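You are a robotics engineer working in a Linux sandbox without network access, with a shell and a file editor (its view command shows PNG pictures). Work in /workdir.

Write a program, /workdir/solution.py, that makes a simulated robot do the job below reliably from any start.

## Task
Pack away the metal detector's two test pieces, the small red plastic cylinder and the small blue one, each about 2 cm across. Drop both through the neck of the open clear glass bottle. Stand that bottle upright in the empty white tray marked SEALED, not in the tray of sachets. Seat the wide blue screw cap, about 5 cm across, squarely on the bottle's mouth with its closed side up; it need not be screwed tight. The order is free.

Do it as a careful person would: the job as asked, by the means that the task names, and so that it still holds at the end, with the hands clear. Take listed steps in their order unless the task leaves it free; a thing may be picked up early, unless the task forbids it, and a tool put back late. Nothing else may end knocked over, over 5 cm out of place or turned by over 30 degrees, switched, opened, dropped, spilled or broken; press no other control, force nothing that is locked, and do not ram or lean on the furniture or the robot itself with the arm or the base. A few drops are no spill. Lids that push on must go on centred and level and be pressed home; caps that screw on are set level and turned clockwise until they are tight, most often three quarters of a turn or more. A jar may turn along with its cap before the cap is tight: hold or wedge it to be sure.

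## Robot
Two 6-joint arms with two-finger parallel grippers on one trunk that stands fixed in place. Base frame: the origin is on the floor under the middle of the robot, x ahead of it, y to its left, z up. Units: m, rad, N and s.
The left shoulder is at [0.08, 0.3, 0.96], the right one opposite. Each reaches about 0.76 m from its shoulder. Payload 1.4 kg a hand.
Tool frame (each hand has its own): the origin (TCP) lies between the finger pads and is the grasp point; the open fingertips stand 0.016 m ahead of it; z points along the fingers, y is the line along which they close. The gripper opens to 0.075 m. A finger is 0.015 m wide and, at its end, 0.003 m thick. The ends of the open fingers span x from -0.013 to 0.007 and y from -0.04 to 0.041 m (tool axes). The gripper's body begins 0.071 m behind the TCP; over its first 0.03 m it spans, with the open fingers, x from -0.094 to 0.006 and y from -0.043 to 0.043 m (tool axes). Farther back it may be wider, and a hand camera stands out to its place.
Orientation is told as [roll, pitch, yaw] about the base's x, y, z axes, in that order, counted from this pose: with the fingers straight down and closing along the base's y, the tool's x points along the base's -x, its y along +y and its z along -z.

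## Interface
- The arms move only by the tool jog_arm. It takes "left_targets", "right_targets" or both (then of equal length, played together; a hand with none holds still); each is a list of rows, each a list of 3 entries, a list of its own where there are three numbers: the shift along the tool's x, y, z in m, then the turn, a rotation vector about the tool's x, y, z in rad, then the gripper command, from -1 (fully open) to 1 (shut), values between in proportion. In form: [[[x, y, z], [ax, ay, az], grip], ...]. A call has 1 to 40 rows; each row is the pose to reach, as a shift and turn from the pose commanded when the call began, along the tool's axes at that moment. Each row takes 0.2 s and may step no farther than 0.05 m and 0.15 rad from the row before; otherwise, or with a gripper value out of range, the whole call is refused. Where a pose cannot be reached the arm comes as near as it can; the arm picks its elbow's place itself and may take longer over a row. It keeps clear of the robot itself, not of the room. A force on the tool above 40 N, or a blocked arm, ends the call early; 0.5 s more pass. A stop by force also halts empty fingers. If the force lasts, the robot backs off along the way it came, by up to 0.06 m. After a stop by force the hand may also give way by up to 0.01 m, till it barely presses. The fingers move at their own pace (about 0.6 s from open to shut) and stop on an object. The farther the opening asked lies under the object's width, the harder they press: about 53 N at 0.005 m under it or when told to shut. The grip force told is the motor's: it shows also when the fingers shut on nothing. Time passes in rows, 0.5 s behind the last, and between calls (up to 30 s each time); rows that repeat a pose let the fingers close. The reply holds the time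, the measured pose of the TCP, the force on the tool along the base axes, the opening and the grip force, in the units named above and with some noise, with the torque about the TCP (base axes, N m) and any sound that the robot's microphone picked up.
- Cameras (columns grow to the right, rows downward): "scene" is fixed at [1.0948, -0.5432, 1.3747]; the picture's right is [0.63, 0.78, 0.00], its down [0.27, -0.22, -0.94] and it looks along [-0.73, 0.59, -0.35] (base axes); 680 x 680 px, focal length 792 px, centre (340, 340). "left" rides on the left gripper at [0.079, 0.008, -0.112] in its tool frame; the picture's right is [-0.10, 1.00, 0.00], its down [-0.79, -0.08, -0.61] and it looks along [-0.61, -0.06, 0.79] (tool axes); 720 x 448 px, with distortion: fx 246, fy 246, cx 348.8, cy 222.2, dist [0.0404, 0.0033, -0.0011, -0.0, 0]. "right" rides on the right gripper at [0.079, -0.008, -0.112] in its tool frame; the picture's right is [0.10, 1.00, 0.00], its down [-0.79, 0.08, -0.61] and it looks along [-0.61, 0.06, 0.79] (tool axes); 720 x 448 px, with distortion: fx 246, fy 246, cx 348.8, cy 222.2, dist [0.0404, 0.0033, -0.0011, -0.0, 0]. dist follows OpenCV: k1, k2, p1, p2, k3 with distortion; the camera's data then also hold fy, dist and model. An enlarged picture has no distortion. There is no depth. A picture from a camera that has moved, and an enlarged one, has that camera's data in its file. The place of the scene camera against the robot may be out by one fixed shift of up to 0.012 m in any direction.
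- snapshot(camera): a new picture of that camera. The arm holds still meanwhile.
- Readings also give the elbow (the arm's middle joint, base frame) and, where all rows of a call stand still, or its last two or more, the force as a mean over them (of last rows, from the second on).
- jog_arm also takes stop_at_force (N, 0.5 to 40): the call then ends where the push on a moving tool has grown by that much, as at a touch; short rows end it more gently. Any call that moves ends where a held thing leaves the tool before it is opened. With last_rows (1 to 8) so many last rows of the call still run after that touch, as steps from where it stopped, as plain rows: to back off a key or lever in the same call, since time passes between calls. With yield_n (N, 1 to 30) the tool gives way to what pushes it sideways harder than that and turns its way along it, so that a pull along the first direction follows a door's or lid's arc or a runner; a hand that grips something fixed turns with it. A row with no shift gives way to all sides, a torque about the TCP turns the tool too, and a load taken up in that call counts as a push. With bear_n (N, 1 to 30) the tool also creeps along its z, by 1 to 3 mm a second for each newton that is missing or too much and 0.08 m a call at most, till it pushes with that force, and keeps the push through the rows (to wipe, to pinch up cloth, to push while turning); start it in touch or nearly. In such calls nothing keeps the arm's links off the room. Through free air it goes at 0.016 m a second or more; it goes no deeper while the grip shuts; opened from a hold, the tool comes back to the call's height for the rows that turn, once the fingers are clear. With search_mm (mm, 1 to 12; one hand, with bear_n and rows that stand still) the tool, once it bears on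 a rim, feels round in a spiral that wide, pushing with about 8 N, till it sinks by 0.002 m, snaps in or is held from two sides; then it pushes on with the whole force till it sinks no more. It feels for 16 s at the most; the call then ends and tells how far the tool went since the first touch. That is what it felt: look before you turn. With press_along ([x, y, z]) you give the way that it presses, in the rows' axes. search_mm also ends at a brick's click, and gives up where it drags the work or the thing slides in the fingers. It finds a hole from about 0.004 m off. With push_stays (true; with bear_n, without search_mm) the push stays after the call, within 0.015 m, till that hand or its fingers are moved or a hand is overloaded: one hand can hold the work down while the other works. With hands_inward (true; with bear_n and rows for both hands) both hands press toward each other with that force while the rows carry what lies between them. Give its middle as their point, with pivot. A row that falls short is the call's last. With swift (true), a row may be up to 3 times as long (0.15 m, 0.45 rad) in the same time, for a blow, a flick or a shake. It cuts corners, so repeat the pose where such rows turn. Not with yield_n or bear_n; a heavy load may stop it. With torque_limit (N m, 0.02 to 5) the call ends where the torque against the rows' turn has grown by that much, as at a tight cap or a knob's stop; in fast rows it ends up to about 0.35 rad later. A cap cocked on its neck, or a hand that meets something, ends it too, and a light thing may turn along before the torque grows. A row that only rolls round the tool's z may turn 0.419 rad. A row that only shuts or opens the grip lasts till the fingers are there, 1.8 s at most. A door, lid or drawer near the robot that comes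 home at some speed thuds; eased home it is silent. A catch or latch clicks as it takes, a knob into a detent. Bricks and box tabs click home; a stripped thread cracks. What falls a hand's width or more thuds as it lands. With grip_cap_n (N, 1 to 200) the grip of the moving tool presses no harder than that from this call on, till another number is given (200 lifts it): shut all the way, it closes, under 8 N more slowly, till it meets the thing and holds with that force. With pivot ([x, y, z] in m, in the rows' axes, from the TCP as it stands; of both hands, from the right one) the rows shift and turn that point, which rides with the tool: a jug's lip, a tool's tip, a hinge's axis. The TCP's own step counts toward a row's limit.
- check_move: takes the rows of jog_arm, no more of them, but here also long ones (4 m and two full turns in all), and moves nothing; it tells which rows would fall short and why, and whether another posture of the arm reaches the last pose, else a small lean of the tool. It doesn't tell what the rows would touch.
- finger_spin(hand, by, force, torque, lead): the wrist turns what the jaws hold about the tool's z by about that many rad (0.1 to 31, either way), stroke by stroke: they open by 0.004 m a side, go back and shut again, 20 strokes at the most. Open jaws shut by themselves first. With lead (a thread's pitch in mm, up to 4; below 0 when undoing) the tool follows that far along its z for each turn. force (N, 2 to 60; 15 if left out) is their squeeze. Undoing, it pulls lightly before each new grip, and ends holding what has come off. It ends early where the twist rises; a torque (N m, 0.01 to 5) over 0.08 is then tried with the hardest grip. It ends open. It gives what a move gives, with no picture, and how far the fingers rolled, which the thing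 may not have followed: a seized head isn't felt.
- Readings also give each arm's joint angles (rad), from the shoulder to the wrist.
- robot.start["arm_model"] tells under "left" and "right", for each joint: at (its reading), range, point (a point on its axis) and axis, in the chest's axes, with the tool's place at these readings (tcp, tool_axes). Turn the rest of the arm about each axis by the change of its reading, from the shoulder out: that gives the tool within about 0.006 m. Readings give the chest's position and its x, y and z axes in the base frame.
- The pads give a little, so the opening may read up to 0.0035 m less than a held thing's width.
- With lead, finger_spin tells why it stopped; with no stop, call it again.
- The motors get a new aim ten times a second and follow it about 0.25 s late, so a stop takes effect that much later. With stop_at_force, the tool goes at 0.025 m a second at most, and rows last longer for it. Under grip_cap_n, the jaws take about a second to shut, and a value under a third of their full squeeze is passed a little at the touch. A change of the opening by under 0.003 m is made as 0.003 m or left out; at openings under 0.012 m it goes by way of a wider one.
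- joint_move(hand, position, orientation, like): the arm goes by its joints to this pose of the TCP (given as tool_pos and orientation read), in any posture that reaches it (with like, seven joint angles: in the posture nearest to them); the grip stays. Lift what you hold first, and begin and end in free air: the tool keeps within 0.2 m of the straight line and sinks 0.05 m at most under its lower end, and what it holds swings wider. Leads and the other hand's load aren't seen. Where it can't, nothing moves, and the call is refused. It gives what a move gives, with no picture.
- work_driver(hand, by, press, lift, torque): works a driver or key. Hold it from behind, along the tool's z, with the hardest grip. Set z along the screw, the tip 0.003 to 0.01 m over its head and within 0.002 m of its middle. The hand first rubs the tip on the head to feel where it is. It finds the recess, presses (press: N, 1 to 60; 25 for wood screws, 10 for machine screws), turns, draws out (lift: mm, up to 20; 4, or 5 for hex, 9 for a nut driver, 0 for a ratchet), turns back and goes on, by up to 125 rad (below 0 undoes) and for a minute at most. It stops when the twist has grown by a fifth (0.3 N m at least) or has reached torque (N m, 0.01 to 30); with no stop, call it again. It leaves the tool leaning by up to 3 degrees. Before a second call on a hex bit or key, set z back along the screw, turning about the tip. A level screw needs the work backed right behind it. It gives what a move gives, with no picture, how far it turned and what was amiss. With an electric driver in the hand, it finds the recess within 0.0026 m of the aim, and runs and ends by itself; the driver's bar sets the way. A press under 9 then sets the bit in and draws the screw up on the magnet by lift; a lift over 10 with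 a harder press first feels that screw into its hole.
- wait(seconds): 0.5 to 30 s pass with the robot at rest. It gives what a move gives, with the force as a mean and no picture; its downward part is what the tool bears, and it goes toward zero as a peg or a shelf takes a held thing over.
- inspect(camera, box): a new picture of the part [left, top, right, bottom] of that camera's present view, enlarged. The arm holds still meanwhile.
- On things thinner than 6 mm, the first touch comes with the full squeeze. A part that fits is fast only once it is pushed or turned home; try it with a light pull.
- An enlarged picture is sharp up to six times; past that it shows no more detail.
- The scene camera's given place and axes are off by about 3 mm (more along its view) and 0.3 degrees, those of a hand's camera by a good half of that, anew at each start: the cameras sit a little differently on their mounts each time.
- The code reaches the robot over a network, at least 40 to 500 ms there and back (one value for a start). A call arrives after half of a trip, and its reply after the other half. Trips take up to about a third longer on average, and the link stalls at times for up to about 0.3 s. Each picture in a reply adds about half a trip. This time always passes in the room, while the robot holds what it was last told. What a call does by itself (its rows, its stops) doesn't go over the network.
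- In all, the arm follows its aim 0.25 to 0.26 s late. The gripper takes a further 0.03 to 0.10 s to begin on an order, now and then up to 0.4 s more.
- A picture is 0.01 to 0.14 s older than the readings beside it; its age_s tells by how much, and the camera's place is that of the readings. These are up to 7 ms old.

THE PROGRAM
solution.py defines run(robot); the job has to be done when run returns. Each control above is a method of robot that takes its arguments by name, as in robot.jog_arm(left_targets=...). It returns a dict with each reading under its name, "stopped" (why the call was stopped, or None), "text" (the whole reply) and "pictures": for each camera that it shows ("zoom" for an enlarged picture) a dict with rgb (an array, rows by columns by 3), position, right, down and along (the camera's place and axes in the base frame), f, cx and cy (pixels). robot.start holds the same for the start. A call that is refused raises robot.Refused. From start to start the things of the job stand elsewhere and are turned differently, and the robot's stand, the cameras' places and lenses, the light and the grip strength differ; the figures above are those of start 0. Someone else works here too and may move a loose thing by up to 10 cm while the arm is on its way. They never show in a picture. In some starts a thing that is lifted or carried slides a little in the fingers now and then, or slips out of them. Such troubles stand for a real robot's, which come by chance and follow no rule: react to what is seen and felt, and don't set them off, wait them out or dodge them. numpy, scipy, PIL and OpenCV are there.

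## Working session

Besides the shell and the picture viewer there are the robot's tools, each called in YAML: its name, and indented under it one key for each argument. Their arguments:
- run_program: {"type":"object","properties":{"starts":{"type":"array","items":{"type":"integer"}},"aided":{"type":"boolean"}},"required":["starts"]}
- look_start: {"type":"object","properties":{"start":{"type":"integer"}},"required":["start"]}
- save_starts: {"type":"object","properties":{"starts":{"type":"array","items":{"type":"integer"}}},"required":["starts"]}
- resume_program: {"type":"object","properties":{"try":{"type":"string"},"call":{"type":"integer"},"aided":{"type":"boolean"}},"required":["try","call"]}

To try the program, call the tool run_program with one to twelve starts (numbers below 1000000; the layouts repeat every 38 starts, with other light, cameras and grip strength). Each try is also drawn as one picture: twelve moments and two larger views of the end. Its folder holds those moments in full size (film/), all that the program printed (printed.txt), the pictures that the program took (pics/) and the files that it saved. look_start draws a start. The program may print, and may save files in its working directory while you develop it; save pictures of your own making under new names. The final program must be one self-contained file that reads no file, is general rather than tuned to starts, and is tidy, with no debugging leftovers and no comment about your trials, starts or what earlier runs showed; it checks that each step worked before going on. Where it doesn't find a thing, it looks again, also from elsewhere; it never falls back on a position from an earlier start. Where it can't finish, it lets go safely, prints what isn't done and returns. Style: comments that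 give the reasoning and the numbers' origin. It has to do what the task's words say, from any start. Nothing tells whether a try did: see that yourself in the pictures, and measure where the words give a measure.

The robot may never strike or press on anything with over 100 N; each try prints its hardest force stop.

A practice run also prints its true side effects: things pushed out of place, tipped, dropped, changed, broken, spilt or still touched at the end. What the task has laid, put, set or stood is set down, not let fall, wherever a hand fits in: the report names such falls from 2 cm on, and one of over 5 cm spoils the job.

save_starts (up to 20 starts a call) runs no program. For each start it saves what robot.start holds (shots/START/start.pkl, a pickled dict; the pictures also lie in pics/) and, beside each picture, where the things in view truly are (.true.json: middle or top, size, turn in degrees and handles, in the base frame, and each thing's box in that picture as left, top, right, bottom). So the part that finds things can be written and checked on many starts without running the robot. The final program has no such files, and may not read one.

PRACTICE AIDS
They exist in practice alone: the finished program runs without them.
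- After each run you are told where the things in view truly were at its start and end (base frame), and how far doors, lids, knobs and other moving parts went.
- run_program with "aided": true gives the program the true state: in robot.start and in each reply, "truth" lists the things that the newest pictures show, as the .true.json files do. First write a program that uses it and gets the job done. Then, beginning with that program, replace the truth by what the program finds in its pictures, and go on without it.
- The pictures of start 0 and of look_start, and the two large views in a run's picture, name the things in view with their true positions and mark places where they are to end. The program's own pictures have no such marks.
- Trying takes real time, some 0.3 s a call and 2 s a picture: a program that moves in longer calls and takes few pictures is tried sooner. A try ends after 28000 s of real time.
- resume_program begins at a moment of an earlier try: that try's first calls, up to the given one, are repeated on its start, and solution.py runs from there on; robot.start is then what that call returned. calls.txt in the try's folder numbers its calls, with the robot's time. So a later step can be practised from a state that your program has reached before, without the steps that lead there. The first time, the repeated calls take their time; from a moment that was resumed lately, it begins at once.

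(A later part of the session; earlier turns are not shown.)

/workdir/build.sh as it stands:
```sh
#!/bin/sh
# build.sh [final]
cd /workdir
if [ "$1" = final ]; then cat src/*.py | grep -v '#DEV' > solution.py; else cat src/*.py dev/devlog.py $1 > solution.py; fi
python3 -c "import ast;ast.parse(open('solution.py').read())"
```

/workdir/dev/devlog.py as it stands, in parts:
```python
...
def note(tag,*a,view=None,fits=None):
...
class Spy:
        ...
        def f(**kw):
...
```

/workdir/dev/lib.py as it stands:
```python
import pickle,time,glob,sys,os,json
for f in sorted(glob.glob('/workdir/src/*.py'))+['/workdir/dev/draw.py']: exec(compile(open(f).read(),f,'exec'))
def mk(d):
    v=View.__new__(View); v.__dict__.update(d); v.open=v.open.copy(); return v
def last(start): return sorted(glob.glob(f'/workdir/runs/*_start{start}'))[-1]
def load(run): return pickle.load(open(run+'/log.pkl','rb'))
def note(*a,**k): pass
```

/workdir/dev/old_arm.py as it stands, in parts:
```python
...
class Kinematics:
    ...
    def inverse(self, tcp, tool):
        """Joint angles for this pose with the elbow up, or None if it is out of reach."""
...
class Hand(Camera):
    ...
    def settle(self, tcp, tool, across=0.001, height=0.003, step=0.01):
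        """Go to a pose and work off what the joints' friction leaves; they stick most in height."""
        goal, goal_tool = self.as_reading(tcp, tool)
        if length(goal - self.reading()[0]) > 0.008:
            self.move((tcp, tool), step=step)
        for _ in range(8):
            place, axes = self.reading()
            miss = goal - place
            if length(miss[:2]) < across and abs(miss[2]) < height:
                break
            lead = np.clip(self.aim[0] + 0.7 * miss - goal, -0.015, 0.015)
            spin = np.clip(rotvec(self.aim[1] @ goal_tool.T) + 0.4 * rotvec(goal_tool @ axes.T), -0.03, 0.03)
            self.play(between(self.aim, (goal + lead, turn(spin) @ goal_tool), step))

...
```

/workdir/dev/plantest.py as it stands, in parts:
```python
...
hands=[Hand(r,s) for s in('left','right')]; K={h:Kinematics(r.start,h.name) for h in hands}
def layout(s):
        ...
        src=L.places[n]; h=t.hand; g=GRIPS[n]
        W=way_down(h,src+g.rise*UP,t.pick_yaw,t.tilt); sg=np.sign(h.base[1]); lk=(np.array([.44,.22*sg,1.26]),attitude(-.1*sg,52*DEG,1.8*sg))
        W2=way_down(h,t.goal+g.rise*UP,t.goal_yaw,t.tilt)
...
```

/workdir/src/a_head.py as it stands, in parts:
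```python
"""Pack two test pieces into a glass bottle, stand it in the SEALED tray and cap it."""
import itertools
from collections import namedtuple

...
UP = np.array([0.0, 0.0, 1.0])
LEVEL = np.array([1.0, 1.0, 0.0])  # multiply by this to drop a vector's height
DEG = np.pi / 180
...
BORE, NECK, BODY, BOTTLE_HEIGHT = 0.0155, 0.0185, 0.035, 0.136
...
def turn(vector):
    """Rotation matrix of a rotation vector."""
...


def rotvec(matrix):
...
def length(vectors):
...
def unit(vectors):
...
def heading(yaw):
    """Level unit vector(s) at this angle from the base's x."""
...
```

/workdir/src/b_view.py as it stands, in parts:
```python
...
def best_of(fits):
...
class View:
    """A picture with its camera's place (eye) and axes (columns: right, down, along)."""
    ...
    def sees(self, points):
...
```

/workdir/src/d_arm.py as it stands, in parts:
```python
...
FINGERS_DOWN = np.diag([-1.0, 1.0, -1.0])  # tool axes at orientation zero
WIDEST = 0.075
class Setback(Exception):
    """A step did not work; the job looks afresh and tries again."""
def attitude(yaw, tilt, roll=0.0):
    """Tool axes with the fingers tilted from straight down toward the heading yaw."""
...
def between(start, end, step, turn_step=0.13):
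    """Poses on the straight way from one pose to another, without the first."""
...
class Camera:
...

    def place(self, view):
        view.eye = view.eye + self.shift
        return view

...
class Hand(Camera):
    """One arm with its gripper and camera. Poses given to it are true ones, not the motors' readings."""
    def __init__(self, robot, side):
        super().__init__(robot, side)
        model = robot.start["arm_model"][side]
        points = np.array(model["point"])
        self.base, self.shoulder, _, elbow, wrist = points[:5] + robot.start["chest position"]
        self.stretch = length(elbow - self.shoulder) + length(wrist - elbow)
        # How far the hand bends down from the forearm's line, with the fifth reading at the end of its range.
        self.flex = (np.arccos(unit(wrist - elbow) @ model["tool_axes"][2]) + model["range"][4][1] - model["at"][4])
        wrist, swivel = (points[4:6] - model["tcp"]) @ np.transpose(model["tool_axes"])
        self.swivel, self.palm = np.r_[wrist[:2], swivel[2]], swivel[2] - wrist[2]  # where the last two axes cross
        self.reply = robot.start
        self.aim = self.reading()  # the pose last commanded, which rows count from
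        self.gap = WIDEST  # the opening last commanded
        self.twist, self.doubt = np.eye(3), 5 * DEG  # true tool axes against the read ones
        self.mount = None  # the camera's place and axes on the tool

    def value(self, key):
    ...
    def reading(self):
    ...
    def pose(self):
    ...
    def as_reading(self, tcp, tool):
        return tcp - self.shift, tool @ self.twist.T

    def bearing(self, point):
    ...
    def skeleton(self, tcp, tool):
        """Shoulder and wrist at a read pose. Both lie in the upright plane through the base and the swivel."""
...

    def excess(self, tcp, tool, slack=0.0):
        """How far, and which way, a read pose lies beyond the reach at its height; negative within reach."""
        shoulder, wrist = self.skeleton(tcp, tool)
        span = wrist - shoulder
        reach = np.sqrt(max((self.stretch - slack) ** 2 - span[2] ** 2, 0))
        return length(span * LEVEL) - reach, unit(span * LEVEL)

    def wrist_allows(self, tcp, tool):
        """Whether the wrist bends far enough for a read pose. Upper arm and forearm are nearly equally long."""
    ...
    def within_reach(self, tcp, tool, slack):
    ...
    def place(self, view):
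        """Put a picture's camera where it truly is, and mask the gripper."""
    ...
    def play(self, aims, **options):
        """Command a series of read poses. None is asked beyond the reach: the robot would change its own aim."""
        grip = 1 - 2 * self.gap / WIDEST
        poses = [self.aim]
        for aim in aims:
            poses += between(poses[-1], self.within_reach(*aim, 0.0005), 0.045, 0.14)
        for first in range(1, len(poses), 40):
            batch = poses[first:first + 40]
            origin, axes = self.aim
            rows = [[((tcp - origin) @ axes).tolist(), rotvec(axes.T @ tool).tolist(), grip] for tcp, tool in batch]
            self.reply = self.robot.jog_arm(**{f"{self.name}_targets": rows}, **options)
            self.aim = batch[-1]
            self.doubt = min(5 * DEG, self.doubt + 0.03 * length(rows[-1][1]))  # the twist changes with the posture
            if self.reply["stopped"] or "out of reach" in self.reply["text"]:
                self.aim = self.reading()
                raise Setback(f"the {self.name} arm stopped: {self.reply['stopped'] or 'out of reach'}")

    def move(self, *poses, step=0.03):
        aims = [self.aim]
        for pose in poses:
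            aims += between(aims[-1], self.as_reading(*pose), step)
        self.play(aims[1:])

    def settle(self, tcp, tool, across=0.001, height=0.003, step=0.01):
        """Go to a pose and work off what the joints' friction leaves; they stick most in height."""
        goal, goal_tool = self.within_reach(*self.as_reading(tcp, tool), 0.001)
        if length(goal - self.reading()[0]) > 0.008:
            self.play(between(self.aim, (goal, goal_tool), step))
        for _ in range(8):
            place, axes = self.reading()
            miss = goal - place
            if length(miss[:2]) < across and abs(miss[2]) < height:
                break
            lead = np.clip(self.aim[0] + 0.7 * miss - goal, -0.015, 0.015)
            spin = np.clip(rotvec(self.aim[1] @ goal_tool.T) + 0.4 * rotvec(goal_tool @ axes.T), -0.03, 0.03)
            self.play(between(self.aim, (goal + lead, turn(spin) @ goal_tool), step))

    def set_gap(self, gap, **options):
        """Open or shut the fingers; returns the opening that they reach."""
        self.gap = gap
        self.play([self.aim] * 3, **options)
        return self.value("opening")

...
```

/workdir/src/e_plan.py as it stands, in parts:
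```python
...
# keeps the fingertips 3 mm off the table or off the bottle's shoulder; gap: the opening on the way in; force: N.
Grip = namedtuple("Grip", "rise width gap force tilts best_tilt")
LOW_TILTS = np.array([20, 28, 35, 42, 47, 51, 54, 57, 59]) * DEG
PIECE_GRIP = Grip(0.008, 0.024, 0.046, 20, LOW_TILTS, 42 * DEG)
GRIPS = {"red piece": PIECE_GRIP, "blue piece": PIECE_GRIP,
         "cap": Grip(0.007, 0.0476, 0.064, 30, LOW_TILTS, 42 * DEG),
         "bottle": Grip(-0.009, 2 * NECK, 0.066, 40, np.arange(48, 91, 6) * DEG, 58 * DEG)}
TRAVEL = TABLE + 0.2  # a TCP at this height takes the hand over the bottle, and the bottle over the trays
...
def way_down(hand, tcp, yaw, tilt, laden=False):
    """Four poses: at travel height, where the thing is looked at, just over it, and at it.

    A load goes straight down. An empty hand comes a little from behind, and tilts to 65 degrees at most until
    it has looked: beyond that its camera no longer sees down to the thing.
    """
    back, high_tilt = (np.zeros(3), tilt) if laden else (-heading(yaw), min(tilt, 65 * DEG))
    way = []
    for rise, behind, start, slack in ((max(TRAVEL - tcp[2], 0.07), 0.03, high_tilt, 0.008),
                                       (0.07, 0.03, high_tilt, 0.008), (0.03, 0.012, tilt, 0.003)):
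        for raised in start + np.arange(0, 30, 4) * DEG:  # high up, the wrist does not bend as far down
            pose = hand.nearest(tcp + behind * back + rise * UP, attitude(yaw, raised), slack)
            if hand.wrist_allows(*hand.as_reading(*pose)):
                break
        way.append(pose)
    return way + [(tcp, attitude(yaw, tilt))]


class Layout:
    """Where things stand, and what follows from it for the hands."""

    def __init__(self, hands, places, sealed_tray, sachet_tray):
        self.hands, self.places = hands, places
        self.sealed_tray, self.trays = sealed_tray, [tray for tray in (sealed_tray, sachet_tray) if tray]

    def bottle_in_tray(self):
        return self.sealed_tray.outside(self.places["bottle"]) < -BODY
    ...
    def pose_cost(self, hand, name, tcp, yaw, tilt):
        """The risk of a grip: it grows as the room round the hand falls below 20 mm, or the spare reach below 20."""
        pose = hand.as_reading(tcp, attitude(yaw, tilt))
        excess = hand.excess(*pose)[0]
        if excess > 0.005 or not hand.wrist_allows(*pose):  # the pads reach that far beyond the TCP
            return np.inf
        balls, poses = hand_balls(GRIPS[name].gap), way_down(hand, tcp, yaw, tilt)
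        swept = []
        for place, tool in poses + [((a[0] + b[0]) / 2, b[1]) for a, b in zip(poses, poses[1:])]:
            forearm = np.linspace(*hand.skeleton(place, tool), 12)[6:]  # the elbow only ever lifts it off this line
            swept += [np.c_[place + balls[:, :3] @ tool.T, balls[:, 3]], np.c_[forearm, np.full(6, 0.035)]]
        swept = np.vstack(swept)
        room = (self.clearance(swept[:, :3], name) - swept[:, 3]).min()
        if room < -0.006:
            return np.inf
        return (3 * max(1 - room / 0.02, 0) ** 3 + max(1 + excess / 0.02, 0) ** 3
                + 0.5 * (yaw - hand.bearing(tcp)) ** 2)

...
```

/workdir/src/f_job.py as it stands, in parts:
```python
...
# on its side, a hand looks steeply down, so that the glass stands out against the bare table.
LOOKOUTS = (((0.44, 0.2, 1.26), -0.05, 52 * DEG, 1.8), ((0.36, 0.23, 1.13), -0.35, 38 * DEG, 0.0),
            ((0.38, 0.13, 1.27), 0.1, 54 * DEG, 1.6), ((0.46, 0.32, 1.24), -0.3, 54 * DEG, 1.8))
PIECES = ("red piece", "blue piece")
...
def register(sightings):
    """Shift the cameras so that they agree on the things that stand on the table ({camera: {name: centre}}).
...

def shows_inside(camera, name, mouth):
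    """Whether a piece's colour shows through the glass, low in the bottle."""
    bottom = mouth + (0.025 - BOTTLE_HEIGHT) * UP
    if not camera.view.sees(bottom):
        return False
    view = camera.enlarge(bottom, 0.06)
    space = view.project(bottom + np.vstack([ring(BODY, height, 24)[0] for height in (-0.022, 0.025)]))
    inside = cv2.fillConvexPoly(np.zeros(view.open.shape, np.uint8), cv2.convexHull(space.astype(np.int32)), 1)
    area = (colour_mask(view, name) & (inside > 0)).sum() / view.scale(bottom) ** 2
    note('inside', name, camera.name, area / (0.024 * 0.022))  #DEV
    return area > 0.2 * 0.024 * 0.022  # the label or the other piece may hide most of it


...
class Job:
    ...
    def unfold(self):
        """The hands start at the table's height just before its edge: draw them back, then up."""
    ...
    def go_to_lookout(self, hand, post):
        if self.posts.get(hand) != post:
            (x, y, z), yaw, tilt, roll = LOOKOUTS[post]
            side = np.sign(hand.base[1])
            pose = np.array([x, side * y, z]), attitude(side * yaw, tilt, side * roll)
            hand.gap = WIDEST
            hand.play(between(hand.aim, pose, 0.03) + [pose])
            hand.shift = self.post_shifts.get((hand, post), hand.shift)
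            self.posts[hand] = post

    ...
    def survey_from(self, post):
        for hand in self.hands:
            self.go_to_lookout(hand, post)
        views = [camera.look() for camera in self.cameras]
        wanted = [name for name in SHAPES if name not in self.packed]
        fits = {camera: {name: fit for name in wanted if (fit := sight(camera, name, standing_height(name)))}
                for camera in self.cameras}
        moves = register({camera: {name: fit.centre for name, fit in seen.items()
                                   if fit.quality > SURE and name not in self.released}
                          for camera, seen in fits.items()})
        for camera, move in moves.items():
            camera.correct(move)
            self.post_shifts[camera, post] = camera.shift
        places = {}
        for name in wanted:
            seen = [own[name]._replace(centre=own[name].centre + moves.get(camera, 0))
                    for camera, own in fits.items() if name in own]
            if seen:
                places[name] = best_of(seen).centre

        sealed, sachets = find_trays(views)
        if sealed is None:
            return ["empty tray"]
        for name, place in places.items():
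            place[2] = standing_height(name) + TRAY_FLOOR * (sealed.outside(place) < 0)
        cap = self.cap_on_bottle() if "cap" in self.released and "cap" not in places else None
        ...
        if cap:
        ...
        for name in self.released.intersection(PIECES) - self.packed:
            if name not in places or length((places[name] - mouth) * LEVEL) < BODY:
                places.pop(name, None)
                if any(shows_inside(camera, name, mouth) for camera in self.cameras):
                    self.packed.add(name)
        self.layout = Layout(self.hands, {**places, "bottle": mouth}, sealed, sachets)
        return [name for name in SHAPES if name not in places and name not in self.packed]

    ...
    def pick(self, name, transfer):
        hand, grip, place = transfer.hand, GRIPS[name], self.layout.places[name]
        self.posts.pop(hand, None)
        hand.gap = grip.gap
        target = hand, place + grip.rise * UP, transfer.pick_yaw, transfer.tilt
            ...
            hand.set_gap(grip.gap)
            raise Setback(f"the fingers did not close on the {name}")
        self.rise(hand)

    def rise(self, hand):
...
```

```bash
cd /workdir && head -75 runs/013_start0/notes.txt | grep -v trayq | cut -c1-230; echo; grep -v -E "trayq|TRUE| bottle (left|right|scene) \[" runs/013_start2/notes.txt | cut -c1-200 | head -70
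```

```text
5 t12   TRUE test piece (0.497 0.080 0.891) 0
5 t12   TRUE lab bottle (0.671 0.116 0.948) 0
5 t12   TRUE test piece (0.584 0.028 0.891) 0
5 t12   TRUE tray (0.498 -0.136 0.900) 0
5 t12   TRUE cap (0.480 0.224 0.893) 0
18 t12 bottle left [0.68,0.116,1.018] ([0.677,0.119,1.018] [0.0,0.0,1.0] 0.609)
18 t12 survey 0 () red[0.59,0.03,0.891] blu[0.503,0.083,0.891] cap[0.486,0.227,0.893] bot[0.678,0.118,1.016] ([-0.003,0.0,0.006] [-0.0,0.003,-0.001] [0.003,-0.003,-0.002])
18 t12 plan bottle True 0.001 [0.503,-0.133,1.02]
22 t25 close bottle left 60.000 [-7.1,3.2,0.7] 0.643
30 t34 grip bottle 0.0369 [0.529,-0.161,-0.353] [3.7,-3.1,5.2]
34 t41   TRUE lab bottle (0.489 -0.124 0.999) 4
35 t41 tray ([0.504,-0.135,0.92] [0.503,-0.133,0.92])
50 t57 lower [-22.5,-18.6,-15.3,-15.5,-12.0] [1.9,-1.8,10.0]
52 t60 TEXT (left hand out of reach, approached as far as the arm can: row 1 (row 1: the arm can't take that pose from this posture; short by 0.0 m and 0.052 rad))
52 t60 setback the left arm stopped: out of reach
56 t66   TRUE lab bottle (0.496 -0.131 0.952) 0
68 t66 bottle left [0.5,-0.128,1.018] ([0.502,-0.127,1.023] [0.0,0.0,1.0] 0.675)
68 t66 survey 0 () red[0.59,0.031,0.891] blu[0.503,0.084,0.891] cap[0.486,0.227,0.893] bot[0.501,-0.128,1.02] ([-0.004,-0.001,0.006] [-0.0,0.004,-0.001] [0.004,-0.002,-0.002])
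68 t66 plan blue piece True 0.125 [0.501,-0.128,1.039]
71 t79   TRUE tray (0.520 0.450 0.895) 0
72 t79 close blue piece right 47.000 [-7.0,2.9,5.8] 0.857
79 t88 grip blue piece 0.0229 [0.964,0.108,-0.82] [6.8,1.0,-6.5]
85 t99   TRUE test piece (0.492 -0.128 1.061) 1
86 t99 both blue piece [-5.1,2.8,28.4] [0.049,0.027] 0.774 0.568 [4.5,-3.3,-0.4] [5.7,-0.8,4.2]
91 t104 both blue piece [0.9,0.5,12.1] [0.021,0.0] 0.780 0.607 [-0.943,-0.356,0.762] [6.0,-0.5,4.4]
93 t106 both blue piece [-0.2,-0.4,6.9] [0.005,0.003] 0.709 0.632 [-0.192,1.024,-0.214] [5.9,0.4,4.2]
95 t108 lower [-4.8,-1.8,-3.6] [-1.298,0.142,-0.893]
96 t109 TEXT (heard: thud)
100 t115   TRUE test piece (0.499 -0.140 0.900) 90
114 t115 bottle left [0.504,-0.128,1.018] ([0.501,-0.127,1.024] [0.0,0.0,1.0] 0.679)
115 t115 inside blue piece left 0.537
115 t115 survey 0 () red[0.591,0.03,0.891] cap[0.486,0.228,0.893] bot[0.503,-0.128,1.02] ([-0.004,-0.001,0.008] [0.001,0.004,-0.002] [0.003,-0.002,-0.003])
115 t115 plan red piece True 0.441 [0.503,-0.128,1.039]
119 t130 close red piece right 47.000 [-3.2,3.4,0.5] 0.907
125 t138 grip red piece 0.0226 [-0.198,1.211,-0.752] [4.1,0.2,-2.1]
131 t148   TRUE test piece (0.499 -0.125 1.058) 3
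132 t148 both red piece [0.8,4.6,26.6] [0.043,0.014] 0.839 0.591 [0.0,-3.6,3.8] [3.4,-0.8,4.0]
135 t150 both red piece [0.0,1.3,10.1] [0.005,-0.005] 0.843 0.609 [0.022,0.024,0.219] [4.0,-0.1,4.8]
138 t153 both red piece [-0.5,-1.0,8.0] [0.013,-0.013] 0.737 0.596 [0.712,-0.104,-0.217] [3.6,-1.4,4.7]
140 t155 lower [-4.0,-3.5,-3.4] [-0.577,-0.373,-0.44]
141 t156 TEXT (heard: thud)
145 t162   TRUE test piece (0.491 -0.116 0.900) 0
154 t162 bottle left [0.5,-0.128,1.018] ([0.502,-0.127,1.024] [0.0,0.0,1.0] 0.678)
155 t162 inside red piece left 0.000
156 t162 inside red piece right 0.901
156 t162 survey 0 () cap[0.486,0.228,0.893] bot[0.501,-0.128,1.02] ([-0.004,-0.001,0.008] [0.001,0.004,-0.002] [0.003,-0.002,-0.002])
156 t162 plan cap True 0.178 [0.501,-0.128,1.041]
157 t173 TEXT (right hand out of reach, approached as far as the arm can: row 12 (row 12: the arm would meet the other arm; short by 0.029 m and 0.105 rad))
157 t173 setback the right arm stopped: out of reach
164 t176 bottle right [0.5,-0.128,1.018] ([0.501,-0.132,1.024] [0.0,0.0,1.0] 0.456)
164 t176 survey 0 () cap[0.485,0.227,0.893] bot[0.501,-0.13,1.02] ([-0.004,-0.0,0.007] [0.001,0.004,-0.002] [0.003,-0.003,-0.002])
164 t176 plan cap True 0.178 [0.501,-0.13,1.041]
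165 t186 TEXT (right hand out of reach, approached as far as the arm can: row 11 (row 11: the arm would meet the other arm; short by 0.024 m and 0.087 rad) the right forearm leant on something, up to 5 N)
165 t186 setback the right arm stopped: out of reach
172 t189 bottle left [0.5,-0.128,1.018] ([0.501,-0.128,1.024] [0.0,0.0,1.0] 0.695)
172 t189 survey 0 () cap[0.485,0.226,0.893] bot[0.5,-0.128,1.02] ([-0.004,-0.0,0.007] [0.001,0.004,-0.002] [0.003,-0.003,-0.002])
172 t189 plan cap True 0.177 [0.5,-0.128,1.041]
173 t198 TEXT (right hand out of reach, approached as far as the arm can: row 11 (row 11: the arm would meet the other arm; short by 0.014 m and 0.052 rad))
173 t198 setback the right arm stopped: out of reach

16 t12 survey 0 () red[0.445,0.117,0.891] blu[0.457,0.022,0.891] cap[0.483,0.175,0.893] bot[0.639,0.143,1.016] ([0.006,0.007,-0.012] [0.0,0.0,0.0] [-0.006,-0.006,-0.012])
16 t12 plan bottle True 0.001 [0.499,-0.16,1.02]
20 t25 close bottle left 60.000 [-2.1,5.9,3.8] 0.586
26 t33 grip bottle 0.0366 [0.33,-0.268,-1.179] [8.4,1.5,-15.5]
31 t40 tray ([0.499,-0.166,0.92] [0.499,-0.16,0.92])
42 t53 lower [-17.8,-19.1,-17.1,-13.1,-9.7,-5.8] [3.1,-4.8,12.2]
60 t61 survey 0 (blue piece) red[0.446,0.118,0.891] cap[0.484,0.176,0.893] bot[0.506,-0.16,1.02] ([0.006,0.007,-0.012] [0.0,0.0,0.0] [-0.005,-0.005,-0.013])
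76 t76 survey 1 () red[0.45,0.116,0.891] blu[0.458,0.019,0.891] cap[0.488,0.172,0.893] bot[0.505,-0.154,1.02] ([0.007,0.003,-0.012] [-0.005,0.006,0.001] [-0.001,-0.009,-0.013])
76 t76 plan red piece True 0.125 [0.505,-0.154,1.039]
80 t91 close red piece right 47.000 [-10.2,-0.1,2.4] 0.929
86 t99 grip red piece 0.0231 [0.054,0.196,0.652] [4.8,6.2,-1.1]
94 t111 both red piece [-1.1,-0.1,28.4] [0.075,0.012] 0.871 0.643 [2.4,1.6,-1.9] [6.3,1.0,8.6]
97 t114 both red piece [-0.3,-2.1,10.1] [0.019,0.01] 0.780 0.537 [-0.268,1.311,-0.048] [6.9,0.8,8.1]
101 t118 both red piece [1.1,-1.1,7.7] [0.004,0.008] 0.797 0.526 [-0.513,1.184,0.332] [6.5,1.2,8.0]
104 t120 both red piece [-1.2,-0.0,7.2] [0.016,0.005] 0.777 0.541 [0.331,-0.164,-0.084] [6.8,0.7,7.5]
107 t123 lower [-4.2,-3.1,0.2,-1.8] [-0.6,-0.3,-3.4]
108 t124 TEXT (heard: thud)
128 t134 inside red piece left 1.073
128 t134 survey 0 (blue piece) cap[0.486,0.172,0.893] bot[0.51,-0.155,1.02] ([0.008,0.005,-0.011] [0.005,0.006,-0.001] [-0.004,-0.007,-0.015])
141 t150 survey 1 () blu[0.457,0.019,0.891] cap[0.488,0.172,0.893] bot[0.505,-0.153,1.02] ([0.006,0.003,-0.012] [-0.006,0.006,0.002] [-0.002,-0.007,-0.015])
141 t150 plan blue piece True 0.125 [0.505,-0.153,1.039]
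145 t163 close blue piece right 47.000 [-5.5,2.1,1.8] 0.880
150 t171 grip blue piece 0.0231 [1.098,0.025,1.132] [0.0,3.7,0.6]
157 t180 both blue piece [1.3,2.3,26.3] [0.002,-0.012] 0.878 0.637 [-2.1,-1.4,-0.2] [7.2,1.5,6.1]
164 t187 both blue piece [0.5,-1.3,12.8] [-0.001,0.006] 0.880 0.579 [-0.154,0.011,-0.154] [7.7,0.7,5.8]
167 t189 both blue piece [0.5,-1.5,6.6] [0.0,0.007] 0.847 0.524 [-0.5,1.5,0.1] [7.1,1.0,5.4]
170 t191 both blue piece [0.3,-0.5,6.9] [0.002,0.006] 0.852 0.517 [0.06,-0.452,-0.166] [7.4,0.6,5.6]
172 t194 lower [-3.5,-3.5,-1.5] [-0.026,-0.345,-0.098]
173 t196 TEXT (heard: thud)
189 t205 survey 0 () blu[0.522,-0.188,0.895] cap[0.487,0.172,0.893] bot[0.505,-0.156,1.02] ([0.009,0.005,-0.01] [0.0,0.004,0.001] [-0.003,-0.007,-0.014])
189 t205 plan blue piece True inf None
```

```bash
cd /workdir && cat > dev/e9.py <<'E'
def _run(robot):
    j=Job(robot); j.unfold(); h=j.hands[0]
    def chk(p,T):
        o,A=h.aim; r=robot.check_move(left_targets=[[((p-o)@A).tolist(),rotvec(A.T@T).tolist(),-1]]); return r['text']
    first=1
    for b,sw,t,z in((0,0,45,.9),(-.7,0,56,1.05),(-.3,0,60,.905),(-.3,0,80,1.03),(-.3,.6,45,.9),(-.7,0,45,1.08),(0,0,90,1.0)):
        T=attitude(b+sw,t*DEG); far=h.base*LEVEL+0.8*heading(b)+z*UP
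        lo,hi=-0.008,0.012
        for k in range(7):
            m=(lo+hi)/2; x=chk(*h.within_reach(far,T,m))
            if first: print(m,x[:300])
            if 'short' in x: lo=m; bad=x
            else: hi=m
        first=0
        print(b,sw,t,z,'slack',hi,bad[:200])
    p,T=np.array([.36,.3,1.15]),attitude(0,.8)
    r=robot.joint_move(hand='left',position=p.tolist(),orientation=Rotation.from_matrix(T@FINGERS_DOWN).as_euler('xyz').tolist(),like=h.value('joint angles').tolist()); print(r['text'][:200],r['stopped'])
E
./build.sh dev/e9.py
cat > /tmp/a.py <<'E'
__name__='x'
exec(open('/workdir/dev/plantest.py').read())
h=hands[0]; k_=K[h]
L=layout(5); tcp=L.places['cap']+.007*UP; print(h.flex)
k_.limits[3]=[-3,3]
for p in way_down(h,tcp,h.bearing(tcp)+60*DEG,28*DEG): print(k_.inverse(*p),h.wrist_allows(*p))
k_.limits[3]=[-1.5,1.5]
v=h.place(View(r.start['pictures']['left'])); p,T=h.pose()
e0=T.T@(v.eye-p); A0=T.T@v.axes
G=np.array([(x,y,z) for x in np.arange(.42,.79,.03) for y in np.arange(-.15,.42,.03) for z in (.88,1.016) if x>.48 or z<.9])
v.open=ndimage.binary_erosion(v.open,iterations=14)
def sc(q,pr=False):
    p=q[:3]; T=attitude(*q[3:])
    v.eye=p+T@e0; v.axes=T@A0
    vis=v.sees(G); d=v.eye-G; s=d[:,2]/length(d)
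    if pr: print('vis',vis.mean(),'el',np.degrees(np.arcsin(s[G[:,2]>1])).mean(),'dist',length(d).mean(),'eye',v.eye,'j',k_.inverse(p,T))
    return (vis*s**.3).mean()
rng=np.random.default_rng(0)
for xmax,ymin,zmin in((.32,.26,1.28),(.32,.26,1.2),(.36,.26,1.3),(.45,.2,1.2)):
  lo=np.array([.2,ymin,zmin,-1,0.3,1]); hi=np.array([xmax,.45,1.4,1,1.6,2.2])
  best=(0,None)
  for k in range(5000):
    q=rng.uniform(lo,hi) if k<2000 or best[1] is None else np.clip(best[1]+rng.normal(size=6)*(hi-lo)*0.04,lo,hi)
    s=sc(q)
    if s>best[0]:
        j=k_.inverse(q[:3],attitude(*q[3:]))
        if j is not None and (j>k_.limits[:,0]+.12).all() and (j<k_.limits[:,1]-.12).all(): best=(s,q)
  print(best); sc(best[1],1)
print(sc(np.array([.44,.2,1.26,-.05,52*DEG,1.8]),1))
E
python3 /tmp/a.py
```

```text
1.7763368400293755
[0.3856 0.5731 0.8388 1.4125 2.5125 1.1854] True
[0.2211 0.6374 1.0225 1.2833 2.0205 1.1379] True
[0.1839 0.6509 1.161  1.1137 2.0129 1.0975] True
[0.1598 0.6782 1.2359 1.0006 2.0076 1.0715] True
(np.float64(0.81484809143352), array([0.2366, 0.3921, 1.3477, 0.237 , 1.2697, 1.0477]))
vis 0.977116704805492 el 28.051795079273333 dist 0.751179713983024 eye [0.1058 0.435  1.3501] j [-0.4762 -0.453   0.9624  1.3706  1.3419 -1.1201]
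(np.float64(0.8090431250258406), array([0.2615, 0.3665, 1.3461, 0.2044, 1.2377, 1.0632]))
vis 0.9588100686498856 el 29.568424627612597 dist 0.7265600893310843 eye [0.1325 0.4142 1.3533] j [ 0.0274 -0.3915  0.9257  1.378   1.7898 -0.986 ]
(np.float64(0.8085572618687027), array([0.2681, 0.413 , 1.3533, 0.1129, 1.2706, 1.0768]))
vis 0.9633867276887872 el 29.145060013005576 dist 0.7463017031539676 eye [0.1442 0.4727 1.3575] j [-0.7566 -0.3291  0.8911  1.3779  0.9602 -1.2951]
(np.float64(0.8547010836718087), array([ 0.2918,  0.2319,  1.3325, -0.1882,  1.1114,  2.2   ]))
vis 0.9450800915331807 el 41.315554472038066 dist 0.681477207528232 eye [0.2269 0.3044 1.4298] j [ 0.8262 -0.4161  1.1656  1.3733  2.1339 -1.8818]
vis 0.7574370709382151 el 44.85422062729988 dist 0.5394579105865355 eye [0.371  0.2786 1.3496] j [ 0.5143  0.0917  0.9234  1.2736  1.9315 -1.5008]
0.6958980841520185
```

run_program:
  starts: [0]
  aided: true

```text
start 0: the program ran to its end; ended at 10 s after 52 calls; force stops 0; side effects: lab bottle/cap lies loose on lab bottle, it isn't pressed or screwed on; picture: runs/014_start0/film.png
truly, at the start (base frame, m): test piece middle [0.497, 0.08, 0.891], turned 21.0 degrees; lab bottle middle [0.671, 0.116, 0.948], turned -23.0 degrees; test piece middle [0.584, 0.028, 0.891], turned 2.0 degrees; tray middle [0.498, -0.136, 0.9], turned -160.0 degrees; cap middle [0.48, 0.224, 0.893], turned 90.0 degrees; powder sachet middle [0.479, 0.346, 0.888], turned 89.0 degrees; powder sachet middle [0.477, 0.417, 0.888], turned 88.0 degrees; powder sachet middle [0.477, 0.417, 0.896], turned 87.0 degrees; powder sachet middle [0.477, 0.484, 0.888], turned 93.0 degrees; powder sachet middle [0.477, 0.484, 0.896], turned 90.0 degrees;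 desiccant canister middle [0.529, -0.431, 0.894], turned 80.0 degrees; tray middle [0.52, 0.45, 0.895], turned -90.0 degrees; powder sachet middle [0.564, 0.346, 0.896], turned 92.0 degrees; desiccant canister middle [0.528, -0.472, 0.894], turned -72.0 degrees; desiccant dish middle [0.55, -0.45, 0.891], turned 90.0 degrees; powder sachet middle [0.565, 0.415, 0.888], turned 89.0 degrees
truly, at the end (base frame, m): test piece middle [0.497, 0.08, 0.891], turned 21.0 degrees; lab bottle middle [0.671, 0.116, 0.948], turned -23.0 degrees; test piece middle [0.584, 0.028, 0.891], turned 2.0 degrees; tray middle [0.498, -0.136, 0.9], turned -160.0 degrees; cap middle [0.48, 0.224, 0.893], turned 90.0 degrees; powder sachet middle [0.479, 0.346, 0.888], turned 89.0 degrees; desiccant canister middle [0.529, -0.431, 0.894], turned 80.0 degrees; powder sachet middle [0.477, 0.417, 0.896], turned 87.0 degrees; powder sachet middle [0.477, 0.417, 0.888], turned 88.0 degrees; desiccant canister middle [0.528, -0.472, 0.894], turned -72.0 degrees; desiccant canister middle [0.571, -0.431, 0.894], turned 66.0 degrees; desiccant dish middle [0.55, -0.45, 0.891], turned 90.0 degrees; powder sachet middle [0.564, 0.346, 0.896], turned 92.0 degrees; powder sachet middle [0.477, 0.484, 0.896], turned 90.0 degrees; powder sachet middle [0.477, 0.484, 0.888], turned 93.0 degrees; tray middle [0.52, 0.45, 0.895], turned -90.0 degrees
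 reach
-0.003 left hand would fall short: row 1 (row 1: the arm is stretched; short by 0.004 m and 0.0 rad; no clear posture reaches the last pose from here; it does with the tool turned by [0.0, -0.262, 0.0] rad about the base axes)
-0.0005 every row is in reach
-0.00175 every row is in reach
-0.002375 left hand would fall short: row 1 (row 1: the arm is stretched; short by 0.003 m and 0.0 rad; no clear posture reaches the last pose from here; it does with the tool turned by [0.0, -0.262, 0.0] rad about the base axes)
-0.0020625 every row is in reach
-0.0022187500000000002 left hand would fall short: row 1 (row 1: the arm is stretched; short by 0.003 m and 0.0 rad; no clear posture reaches the last pose from here; it does with the tool turned by [0.0, -0.262, 0.0] rad about the base axes)
0 0 45 0.9 slack -0.0020625 left hand would fall short: row 1 (row 1: the arm is stretched; short by 0.003 m and 0.0 rad; no clear posture reaches the last pose from here; it does with the tool turned by [0.0, -0.262, 0.0] rad a
-0.7 0 56 1.05 slack -0.0015937500000000001 left hand would fall short: row 1 (row 1: the arm is stretched; short by 0.003 m and 0.0 rad; another posture of the arm reaches the last pose)
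-0.3 0 60 0.905 slack -0.00128125 left hand would fall short: row 1 (row 1: the arm is stretched; short by 0.003 m and 0.0 rad; another posture of the arm reaches the last pose)
-0.3 0 80 1.03 slack -0.0015937500000000001 left hand would fall short: row 1 (row 1: the arm is stretched; short by 0.005 m and 0.0 rad; no clear posture reaches the last pose from here; it does with the tool turned by [-0.157, -0.506, 0.0] ra
-0.3 0.6 45 0.9 slack -0.00315625 left hand would fall short: row 1 (row 1: the arm is stretched; short by 0.003 m and 0.0 rad; no clear posture reaches the last pose from here; it does with the tool turned by [0.07, -0.244, 0.0] rad 
-0.7 0 45 1.08 slack -0.00284375 left hand would fall short: row 1 (row 1: the arm can't take that pose from this posture; short by 0.004 m and 0.0 rad; no clear posture reaches the last pose from here; it does with the tool turned b
0 0 90 1.0 slack -0.0015937500000000001 left hand would fall short: row 1 (row 1: the arm is stretched; short by 0.003 m and 0.0 rad; no clear posture reaches the last pose from here)
time: 10.3
left_tool_pos: [0.3601, 0.2989, 1.1486]
left_orientation: [0.0, -0.799, -0.002]
left_force: [-2.4, 0.3, -5.8]
left_torque: [0.0, -0.11, -0.01]
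left_opening: 0.075
left_grasp_force: 0.0
left None
```

```bash
cd /workdir && ls runs/013_start0 | head; sed -n 44,54p runs/013_start0/calls.txt | cut -c1-300; cat > dev/e9.py <<'E'
def _run(robot):
    print(robot.start['text'][:330])
    h=Hand(robot,'left'); s,w=h.skeleton(*h.reading()); print('slack',h.stretch-length(w-s))
    for d in ([0,0,.003],[0,0,.008],[0,0,.02],[0,0,.04],[-.01,.01,0]):
        print(d,robot.check_move(left_targets=[[(np.array(d)@h.aim[1]).tolist(),[0,0,0],-.76]])['text'][:150])
E
./build.sh dev/e9.py
```

```text
calls.txt
film
film.png
log.pkl
notes.txt
pics
printed.txt
solution.py
44 52.0 s jog_arm
45 52.8 s jog_arm
46 53.6 s jog_arm
47 54.5 s jog_arm
48 55.2 s jog_arm
49 56.0 s jog_arm
50 56.9 s jog_arm
51 57.7 s jog_arm
52 59.5 s jog_arm
53 60.9 s jog_arm
54 62.4 s jog_arm
```

resume_program:
  try: "013_start0"
  call: 51
  aided: true

```text
start 0: the program ran to its end; ended at 58 s after 5 calls; force stops 0; side effects: lab bottle/cap lies loose on lab bottle, it isn't pressed or screwed on; lab bottle is still touched; picture: runs/015_start0/film.png
truly, at the start (base frame, m): test piece middle [0.497, 0.08, 0.891], turned 21.0 degrees; lab bottle middle [0.671, 0.116, 0.948], turned -23.0 degrees; test piece middle [0.584, 0.028, 0.891], turned 2.0 degrees; tray middle [0.498, -0.136, 0.9], turned -160.0 degrees; cap middle [0.48, 0.224, 0.893], turned 90.0 degrees; powder sachet middle [0.479, 0.346, 0.888], turned 89.0 degrees; powder sachet middle [0.477, 0.417, 0.888], turned 88.0 degrees; powder sachet middle [0.477, 0.417, 0.896], turned 87.0 degrees; powder sachet middle [0.477, 0.484, 0.888], turned 93.0 degrees; powder sachet middle [0.477, 0.484, 0.896], turned 90.0 degrees; desiccant canister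 middle [0.529, -0.431, 0.894], turned 80.0 degrees; tray middle [0.52, 0.45, 0.895], turned -90.0 degrees; powder sachet middle [0.564, 0.346, 0.896], turned 92.0 degrees; desiccant canister middle [0.528, -0.472, 0.894], turned -72.0 degrees; desiccant dish middle [0.55, -0.45, 0.891], turned 90.0 degrees; powder sachet middle [0.565, 0.415, 0.888], turned 89.0 degrees
truly, at the end (base frame, m): test piece middle [0.497, 0.08, 0.891], turned 21.0 degrees; lab bottle middle [0.497, -0.132, 0.952], turned -51.0 degrees; test piece middle [0.584, 0.028, 0.891], turned 2.0 degrees; tray middle [0.498, -0.136, 0.9], turned -160.0 degrees; cap middle [0.48, 0.224, 0.893], turned 90.0 degrees; status sign middle [0.7, -0.226, 0.917], turned 90.0 degrees; desiccant canister middle [0.529, -0.431, 0.894], turned 80.0 degrees; desiccant dish middle [0.55, -0.45, 0.891], turned 90.0 degrees; top-up jug middle [0.87, -0.32, 0.945], turned 180.0 degrees
time: 57.7
left_tool_pos: [0.501, -0.1312, 1.0079]
left_orientation: [-0.021, -1.019, -0.759]
left_force: [-4.5, 4.8, -4.3]
left_torque: [0.03, -0.02, 0.0]
left_opening: 0.0369
left_grasp_force: 37.0
left_joint angles: [0.771, 0.663, 0.0, 1.133, 0.325, 1.56, 0.007]
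left_elbow: [0.191, 0.1729, 1.1679]
right_tool_pos: [0.4406, -0.
slack 0.05031070311795116
[0, 0, 0.003] every row is in reach
[0, 0, 0.008] every row is in reach
[0, 0, 0.02] every row is in reach
[0, 0, 0.04] every row is in reach
[-0.01, 0.01, 0] every row is in reach
```

```bash
cd /workdir && cat > dev/e9.py <<'E'
def _run(robot):
    for g in (1,-.76): print(g,robot.check_move(left_targets=[[[0,0,0],[0,0,0],g]]*3)['text'][:150])
    for k in range(3):
        r=robot.jog_arm(left_targets=[[[0,0,0],[0,0,0],-.76]]*3); print(r['left_tool_pos'],r['left_orientation'],r['left_opening'],[l for l in r['text'].split('\n') if 'reach' in l])
E
./build.sh dev/e9.py
```

```text
(no output)
```

resume_program:
  try: "013_start0"
  call: 51
  aided: true

```text
start 0: the program ran to its end; ended at 62 s after 5 calls; force stops 0; side effects: lab bottle/cap lies loose on lab bottle, it isn't pressed or screwed on; picture: runs/016_start0/film.png
truly, at the start (base frame, m): test piece middle [0.497, 0.08, 0.891], turned 21.0 degrees; lab bottle middle [0.671, 0.116, 0.948], turned -23.0 degrees; test piece middle [0.584, 0.028, 0.891], turned 2.0 degrees; tray middle [0.498, -0.136, 0.9], turned -160.0 degrees; cap middle [0.48, 0.224, 0.893], turned 90.0 degrees; powder sachet middle [0.479, 0.346, 0.888], turned 89.0 degrees; powder sachet middle [0.477, 0.417, 0.888], turned 88.0 degrees; powder sachet middle [0.477, 0.417, 0.896], turned 87.0 degrees; powder sachet middle [0.477, 0.484, 0.888], turned 93.0 degrees; powder sachet middle [0.477, 0.484, 0.896], turned 90.0 degrees; desiccant canister middle [0.529, -0.431, 0.894], turned 80.0 degrees; tray middle [0.52, 0.45, 0.895], turned -90.0 degrees; powder sachet middle [0.564, 0.346, 0.896], turned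 92.0 degrees; desiccant canister middle [0.528, -0.472, 0.894], turned -72.0 degrees; desiccant dish middle [0.55, -0.45, 0.891], turned 90.0 degrees; powder sachet middle [0.565, 0.415, 0.888], turned 89.0 degrees
truly, at the end (base frame, m): test piece middle [0.497, 0.08, 0.891], turned 21.0 degrees; lab bottle middle [0.496, -0.131, 0.952], turned -51.0 degrees; test piece middle [0.584, 0.028, 0.891], turned 2.0 degrees; tray middle [0.498, -0.136, 0.9], turned -160.0 degrees; cap middle [0.48, 0.224, 0.893], turned 90.0 degrees; status sign middle [0.7, -0.226, 0.917], turned 90.0 degrees; desiccant canister middle [0.529, -0.431, 0.894], turned 80.0 degrees; desiccant canister middle [0.571, -0.431, 0.894], turned 66.0 degrees; desiccant dish middle [0.55, -0.45, 0.891], turned 90.0 degrees; desiccant canister middle [0.528, -0.472, 0.894], turned -72.0 degrees; desiccant canister middle [0.571, -0.471, 0.894], turned -154.0 degrees; top-up jug middle [0.87, -0.32, 0.945], turned 180.0 degrees
1 every row is in reach
-0.76 every row is in reach
[0.5013, -0.1301, 1.0077] [-0.019, -1.017, -0.759] 0.0657 ["left hand out of reach, approached as far as the arm can: row 1 (row 1: the arm can't take that pose from this posture; short by 0.0 m and 0.052 rad)"]
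[0.5013, -0.1301, 1.0076] [-0.019, -1.017, -0.759] 0.0657 []
[0.5013, -0.1301, 1.0076] [-0.019, -1.017, -0.759] 0.0657 []
```

```bash
cd /workdir && python3 - <<'E'
s=open('src/d_arm.py').read()
a=s.index("    def excess("); b=s.index("    def place(self, view):\n        \"\"\"Put")
s=s[:a]+'''    def strain(self, tcp, tool, slack=0.0):
        """How far a read pose lies beyond the reach at its height and beyond the wrist's range (both negative if
        it can be taken), and which way is outward. Upper arm and forearm are nearly equally long."""
        shoulder, wrist = self.skeleton(tcp, tool)
        span, palm = wrist - shoulder, tcp + tool @ self.swivel - wrist
        out, reach = unit(span * LEVEL), np.sqrt(max((self.stretch - slack) ** 2 - span[2] ** 2, 0))
        forearm = np.arcsin(unit(span)[2]) - np.arccos(min(length(span) / self.stretch, 1))
        return span @ out - reach, forearm - np.arctan2(palm[2], palm @ out) - self.flex, out

    def within_reach(self, tcp, tool, slack):
        """A read pose, drawn toward the shoulder till the elbow keeps some bend, and tilted up as the wrist needs."""
        for _ in range(8):
            excess, _, out = self.strain(tcp, tool, slack)
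            place = tcp - max(excess, 0) * out
            overbent = self.strain(place, tool)[1]
            if overbent < 0.005:
                break
            tool = turn(0.7 * overbent * np.cross(out, UP)) @ tool
        return place, tool

    def nearest(self, tcp, tool, slack):
        tcp, tool = self.within_reach(*self.as_reading(tcp, tool), slack)
        return tcp + self.shift, tool @ self.twist

'''+s[b:]
s=s.replace('''        # How far the hand bends down from the forearm's line, with the fifth reading at the end of its range.
        self.flex = (np.arccos(unit(wrist - elbow) @ model["tool_axes"][2]) + model["range"][4][1] - model["at"][4])
''','''        # How far the hand bends down from the forearm's line, with the wrist 0.07 rad short of its stop.
        self.flex = np.arccos(unit(wrist - elbow) @ model["tool_axes"][2])
        self.flex += model["range"][4][1] - model["at"][4] - 0.07
''')
s=s.replace('''            if self.reply["stopped"] or "out of reach" in self.reply["text"]:
                self.aim = self.reading()
''','''            note('.', self.name[0], len(rows), self.reading()[0], (self.reading()[0] - self.aim[0]) * 1e3, rotvec(self.reading()[1] @ self.aim[1].T) * 1e3, self.value('opening'))  #DEV
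            fell_short = "out of reach" in self.reply["text"] and "short by 0.0 m" not in self.reply["text"]
            if self.reply["stopped"] or fell_short:
                self.aim = self.reading()
''')
s=s.replace('''    def settle(''','''    def anchor(self):
        """After a stop the robot's aim is only roughly known. A move to an absolute pose makes it exact again."""
        tcp, tool = self.aim
        angles = Rotation.from_matrix(tool @ FINGERS_DOWN).as_euler("xyz")
        with contextlib.suppress(self.robot.Refused):
            self.reply = self.robot.joint_move(hand=self.name, position=tcp.tolist(), orientation=angles.tolist(),
                                               like=self.value("joint angles").tolist())
            note('.anchor', (self.reading()[0] - self.aim[0]) * 1e3, rotvec(self.reading()[1] @ self.aim[1].T) * 1e3)  #DEV

    def settle(''')
s=s.replace("-0.015, 0.015)\n            spin","-0.03, 0.03)\n            spin").replace("axes.T), -0.03, 0.03)","axes.T), -0.05, 0.05)")
s=s.replace('''        return tcp - self.shift, tool @ self.twist.T
''','''        return tcp - self.shift, tool @ self.twist.T
''')
s=s.replace('''        for pose in poses:
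            aims += between(aims[-1], self.as_reading(*pose), step)
''','''        for tcp, tool in poses:
            aims += between(aims[-1], self.as_reading(tcp + self.droop * UP, tool), step)
''')
s=s.replace("self.play(between(self.aim, (goal, goal_tool), step))","self.move((tcp, tool), step=step)")
s=s.replace('''        self.twist, self.doubt = np.eye(3), 5''','''        self.droop = 0.0  # how far the present load pulls the soft arm down
        self.twist, self.doubt = np.eye(3), 5''')
s=s.replace('''        self.gap = gap
''','''        self.gap, self.droop = gap, 0.0
''')
open('src/d_arm.py','w').write(s)
s=open('src/a_head.py').read()
s=s.replace("import itertools\n","import contextlib\nimport itertools\n")
open('src/a_head.py','w').write(s)

s=open('src/e_plan.py').read()
a=s.index("    back, high_tilt ="); b=s.index("class Layout")
s=s[:a]+'''    tool = attitude(yaw, tilt)
    back, looking = (np.zeros(3), tool) if laden else (-heading(yaw), attitude(yaw, min(tilt, 65 * DEG)))
    return [hand.nearest(tcp + 0.03 * back + max(TRAVEL - tcp[2], 0.07) * UP, looking, 0.008),
            hand.nearest(tcp + 0.03 * back + 0.07 * UP, looking, 0.008),
            hand.nearest(tcp + 0.012 * back + 0.03 * UP, tool, 0.003), (tcp, tool)]


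'''+s[b:]
s=s.replace('''        pose = hand.as_reading(tcp, attitude(yaw, tilt))
        excess = hand.excess(*pose)[0]
        if excess > 0.005 or not hand.wrist_allows(*pose):''','''        excess, overbent, _ = hand.strain(*hand.as_reading(tcp + GRIPS[name].droop * UP, attitude(yaw, tilt)))
        if excess > 0.005 or overbent > 0:''')
s=s.replace("hand.excess(","hand.strain(")
s=s.replace('"rise width gap force tilts best_tilt"','"rise width gap force droop tilts best_tilt"').replace("0.046, 20,","0.046, 20, 0.0,").replace("0.064, 30,","0.064, 30, 0.0,").replace("0.066, 40,","0.066, 40, 0.018,")
open('src/e_plan.py','w').write(s)

s=open('src/f_job.py').read()
s=s.replace("LOOKOUTS = (((0.44, 0.2, 1.26), -0.05, 52 * DEG, 1.8), ((0.36, 0.23, 1.13), -0.35, 38 * DEG, 0.0),\n            ((0.38, 0.13, 1.27), 0.1, 54 * DEG, 1.6), ((0.46, 0.32, 1.24), -0.3, 54 * DEG, 1.8))",
"LOOKOUTS = (((0.32, 0.25, 1.32), -0.17, 62 * DEG, 2.15), ((0.44, 0.17, 1.26), 0.0, 52 * DEG, 1.8),\n            ((0.36, 0.23, 1.13), -0.35, 38 * DEG, 0.0))")
s=s.replace('''            hand.play(between(hand.aim, pose, 0.03) + [pose])
''','''            hand.play(between(hand.aim, pose, 0.03))
            hand.anchor()
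''').replace("            hand.gap = WIDEST\n","            hand.gap, hand.droop = WIDEST, 0.0\n")
s=s.replace('''        self.posts.pop(hand, None)
''','''        for other in self.hands:
            if other is not hand:
                self.go_to_lookout(other, 0)  # only this one leaves the whole table to the working arm
        self.posts.pop(hand, None)
''')
s=s.replace('''            raise Setback(f"the fingers did not close on the {name}")
''','''            raise Setback(f"the fingers did not close on the {name}")
        hand.droop = grip.droop
''')
s=s.replace('''            if name not in places or length((places[name] - mouth) * LEVEL) < BODY:
                places.pop(name, None)
                if any(shows_inside(camera, name, mouth) for camera in self.cameras):
                    self.packed.add(name)
''','''            bottom = mouth + (0.025 - BOTTLE_HEIGHT) * UP
            # Through the glass a piece's distance is unsure, but a line of sight that passes the bottle is not.
            if all(length(np.cross(unit(own[name].centre - camera.view.eye), bottom - own[name].centre)) < BODY + 0.005
                   for camera, own in fits.items() if name in own):
                places.pop(name, None)
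                if any(shows_inside(camera, name, bottom) for camera in self.cameras):
                    self.packed.add(name)
''')
s=s.replace('''def shows_inside(camera, name, mouth):
    """Whether a piece's colour shows through the glass, low in the bottle."""
    bottom = mouth + (0.025 - BOTTLE_HEIGHT) * UP
''','''def shows_inside(camera, name, bottom):
    """Whether a piece's colour shows through the glass round this point, 25 mm over the bottle's foot."""
''')
s=s.replace('''            self.post_shifts[camera, post] = camera.shift
''','''            self.post_shifts[camera, post] = camera.shift
            fits[camera] = {name: fit._replace(centre=fit.centre + move) for name, fit in fits[camera].items()}
''')
s=s.replace('''            seen = [own[name]._replace(centre=own[name].centre + moves.get(camera, 0))
                    for camera, own in fits.items() if name in own]
            if seen:
                places[name] = best_of(seen).centre
''','''            if seen := [own[name] for own in fits.values() if name in own]:
                places[name] = best_of(seen).centre.copy()
''')
s=s.replace("        moves = register(","        note('.sights', [{n: f.quality for n, f in seen.items()} for seen in fits.values()])  #DEV\n        moves = register(")
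open('src/f_job.py','w').write(s)
s=open('dev/plantest.py').read()
s=s.replace("np.array([.44,.22*sg,1.26]),attitude(-.1*sg,52*DEG,1.8*sg)","np.array([.32,.25*sg,1.32]),attitude(-.17*sg,62*DEG,2.15*sg)")
open('dev/plantest.py','w').write(s)
E
./build.sh; python3 dev/plantest.py | grep -E "BAD|FAIL|^5|^8|^19"
```

```text
5 bot l t72 y0,0 c0.2 | blu r t47 y0,0 c0.1 | red r t51 y0,0 c0.2 | cap* l t28 y60,0 c2.5 | cap r t42 y0,0 c0.0 2.2s
8 bot r t60 y0,0 c0.0 | red r t47 y10,0 c0.2 | blu r t35 y10,0 c2.3 | cap r t47 y0,0 c0.0 2.9s
19 bot l t72 y0,0 c1.8 | red* l t42 y0,0 c1.7 | red r t51 y0,0 c0.2 | blu* l t59 y0,0 c5.5 | blu r t57 y0,0 c1.1 | cap* l t42 y0,0 c2.9 | cap r t59 y-10,0 c1.2 4.3s
```

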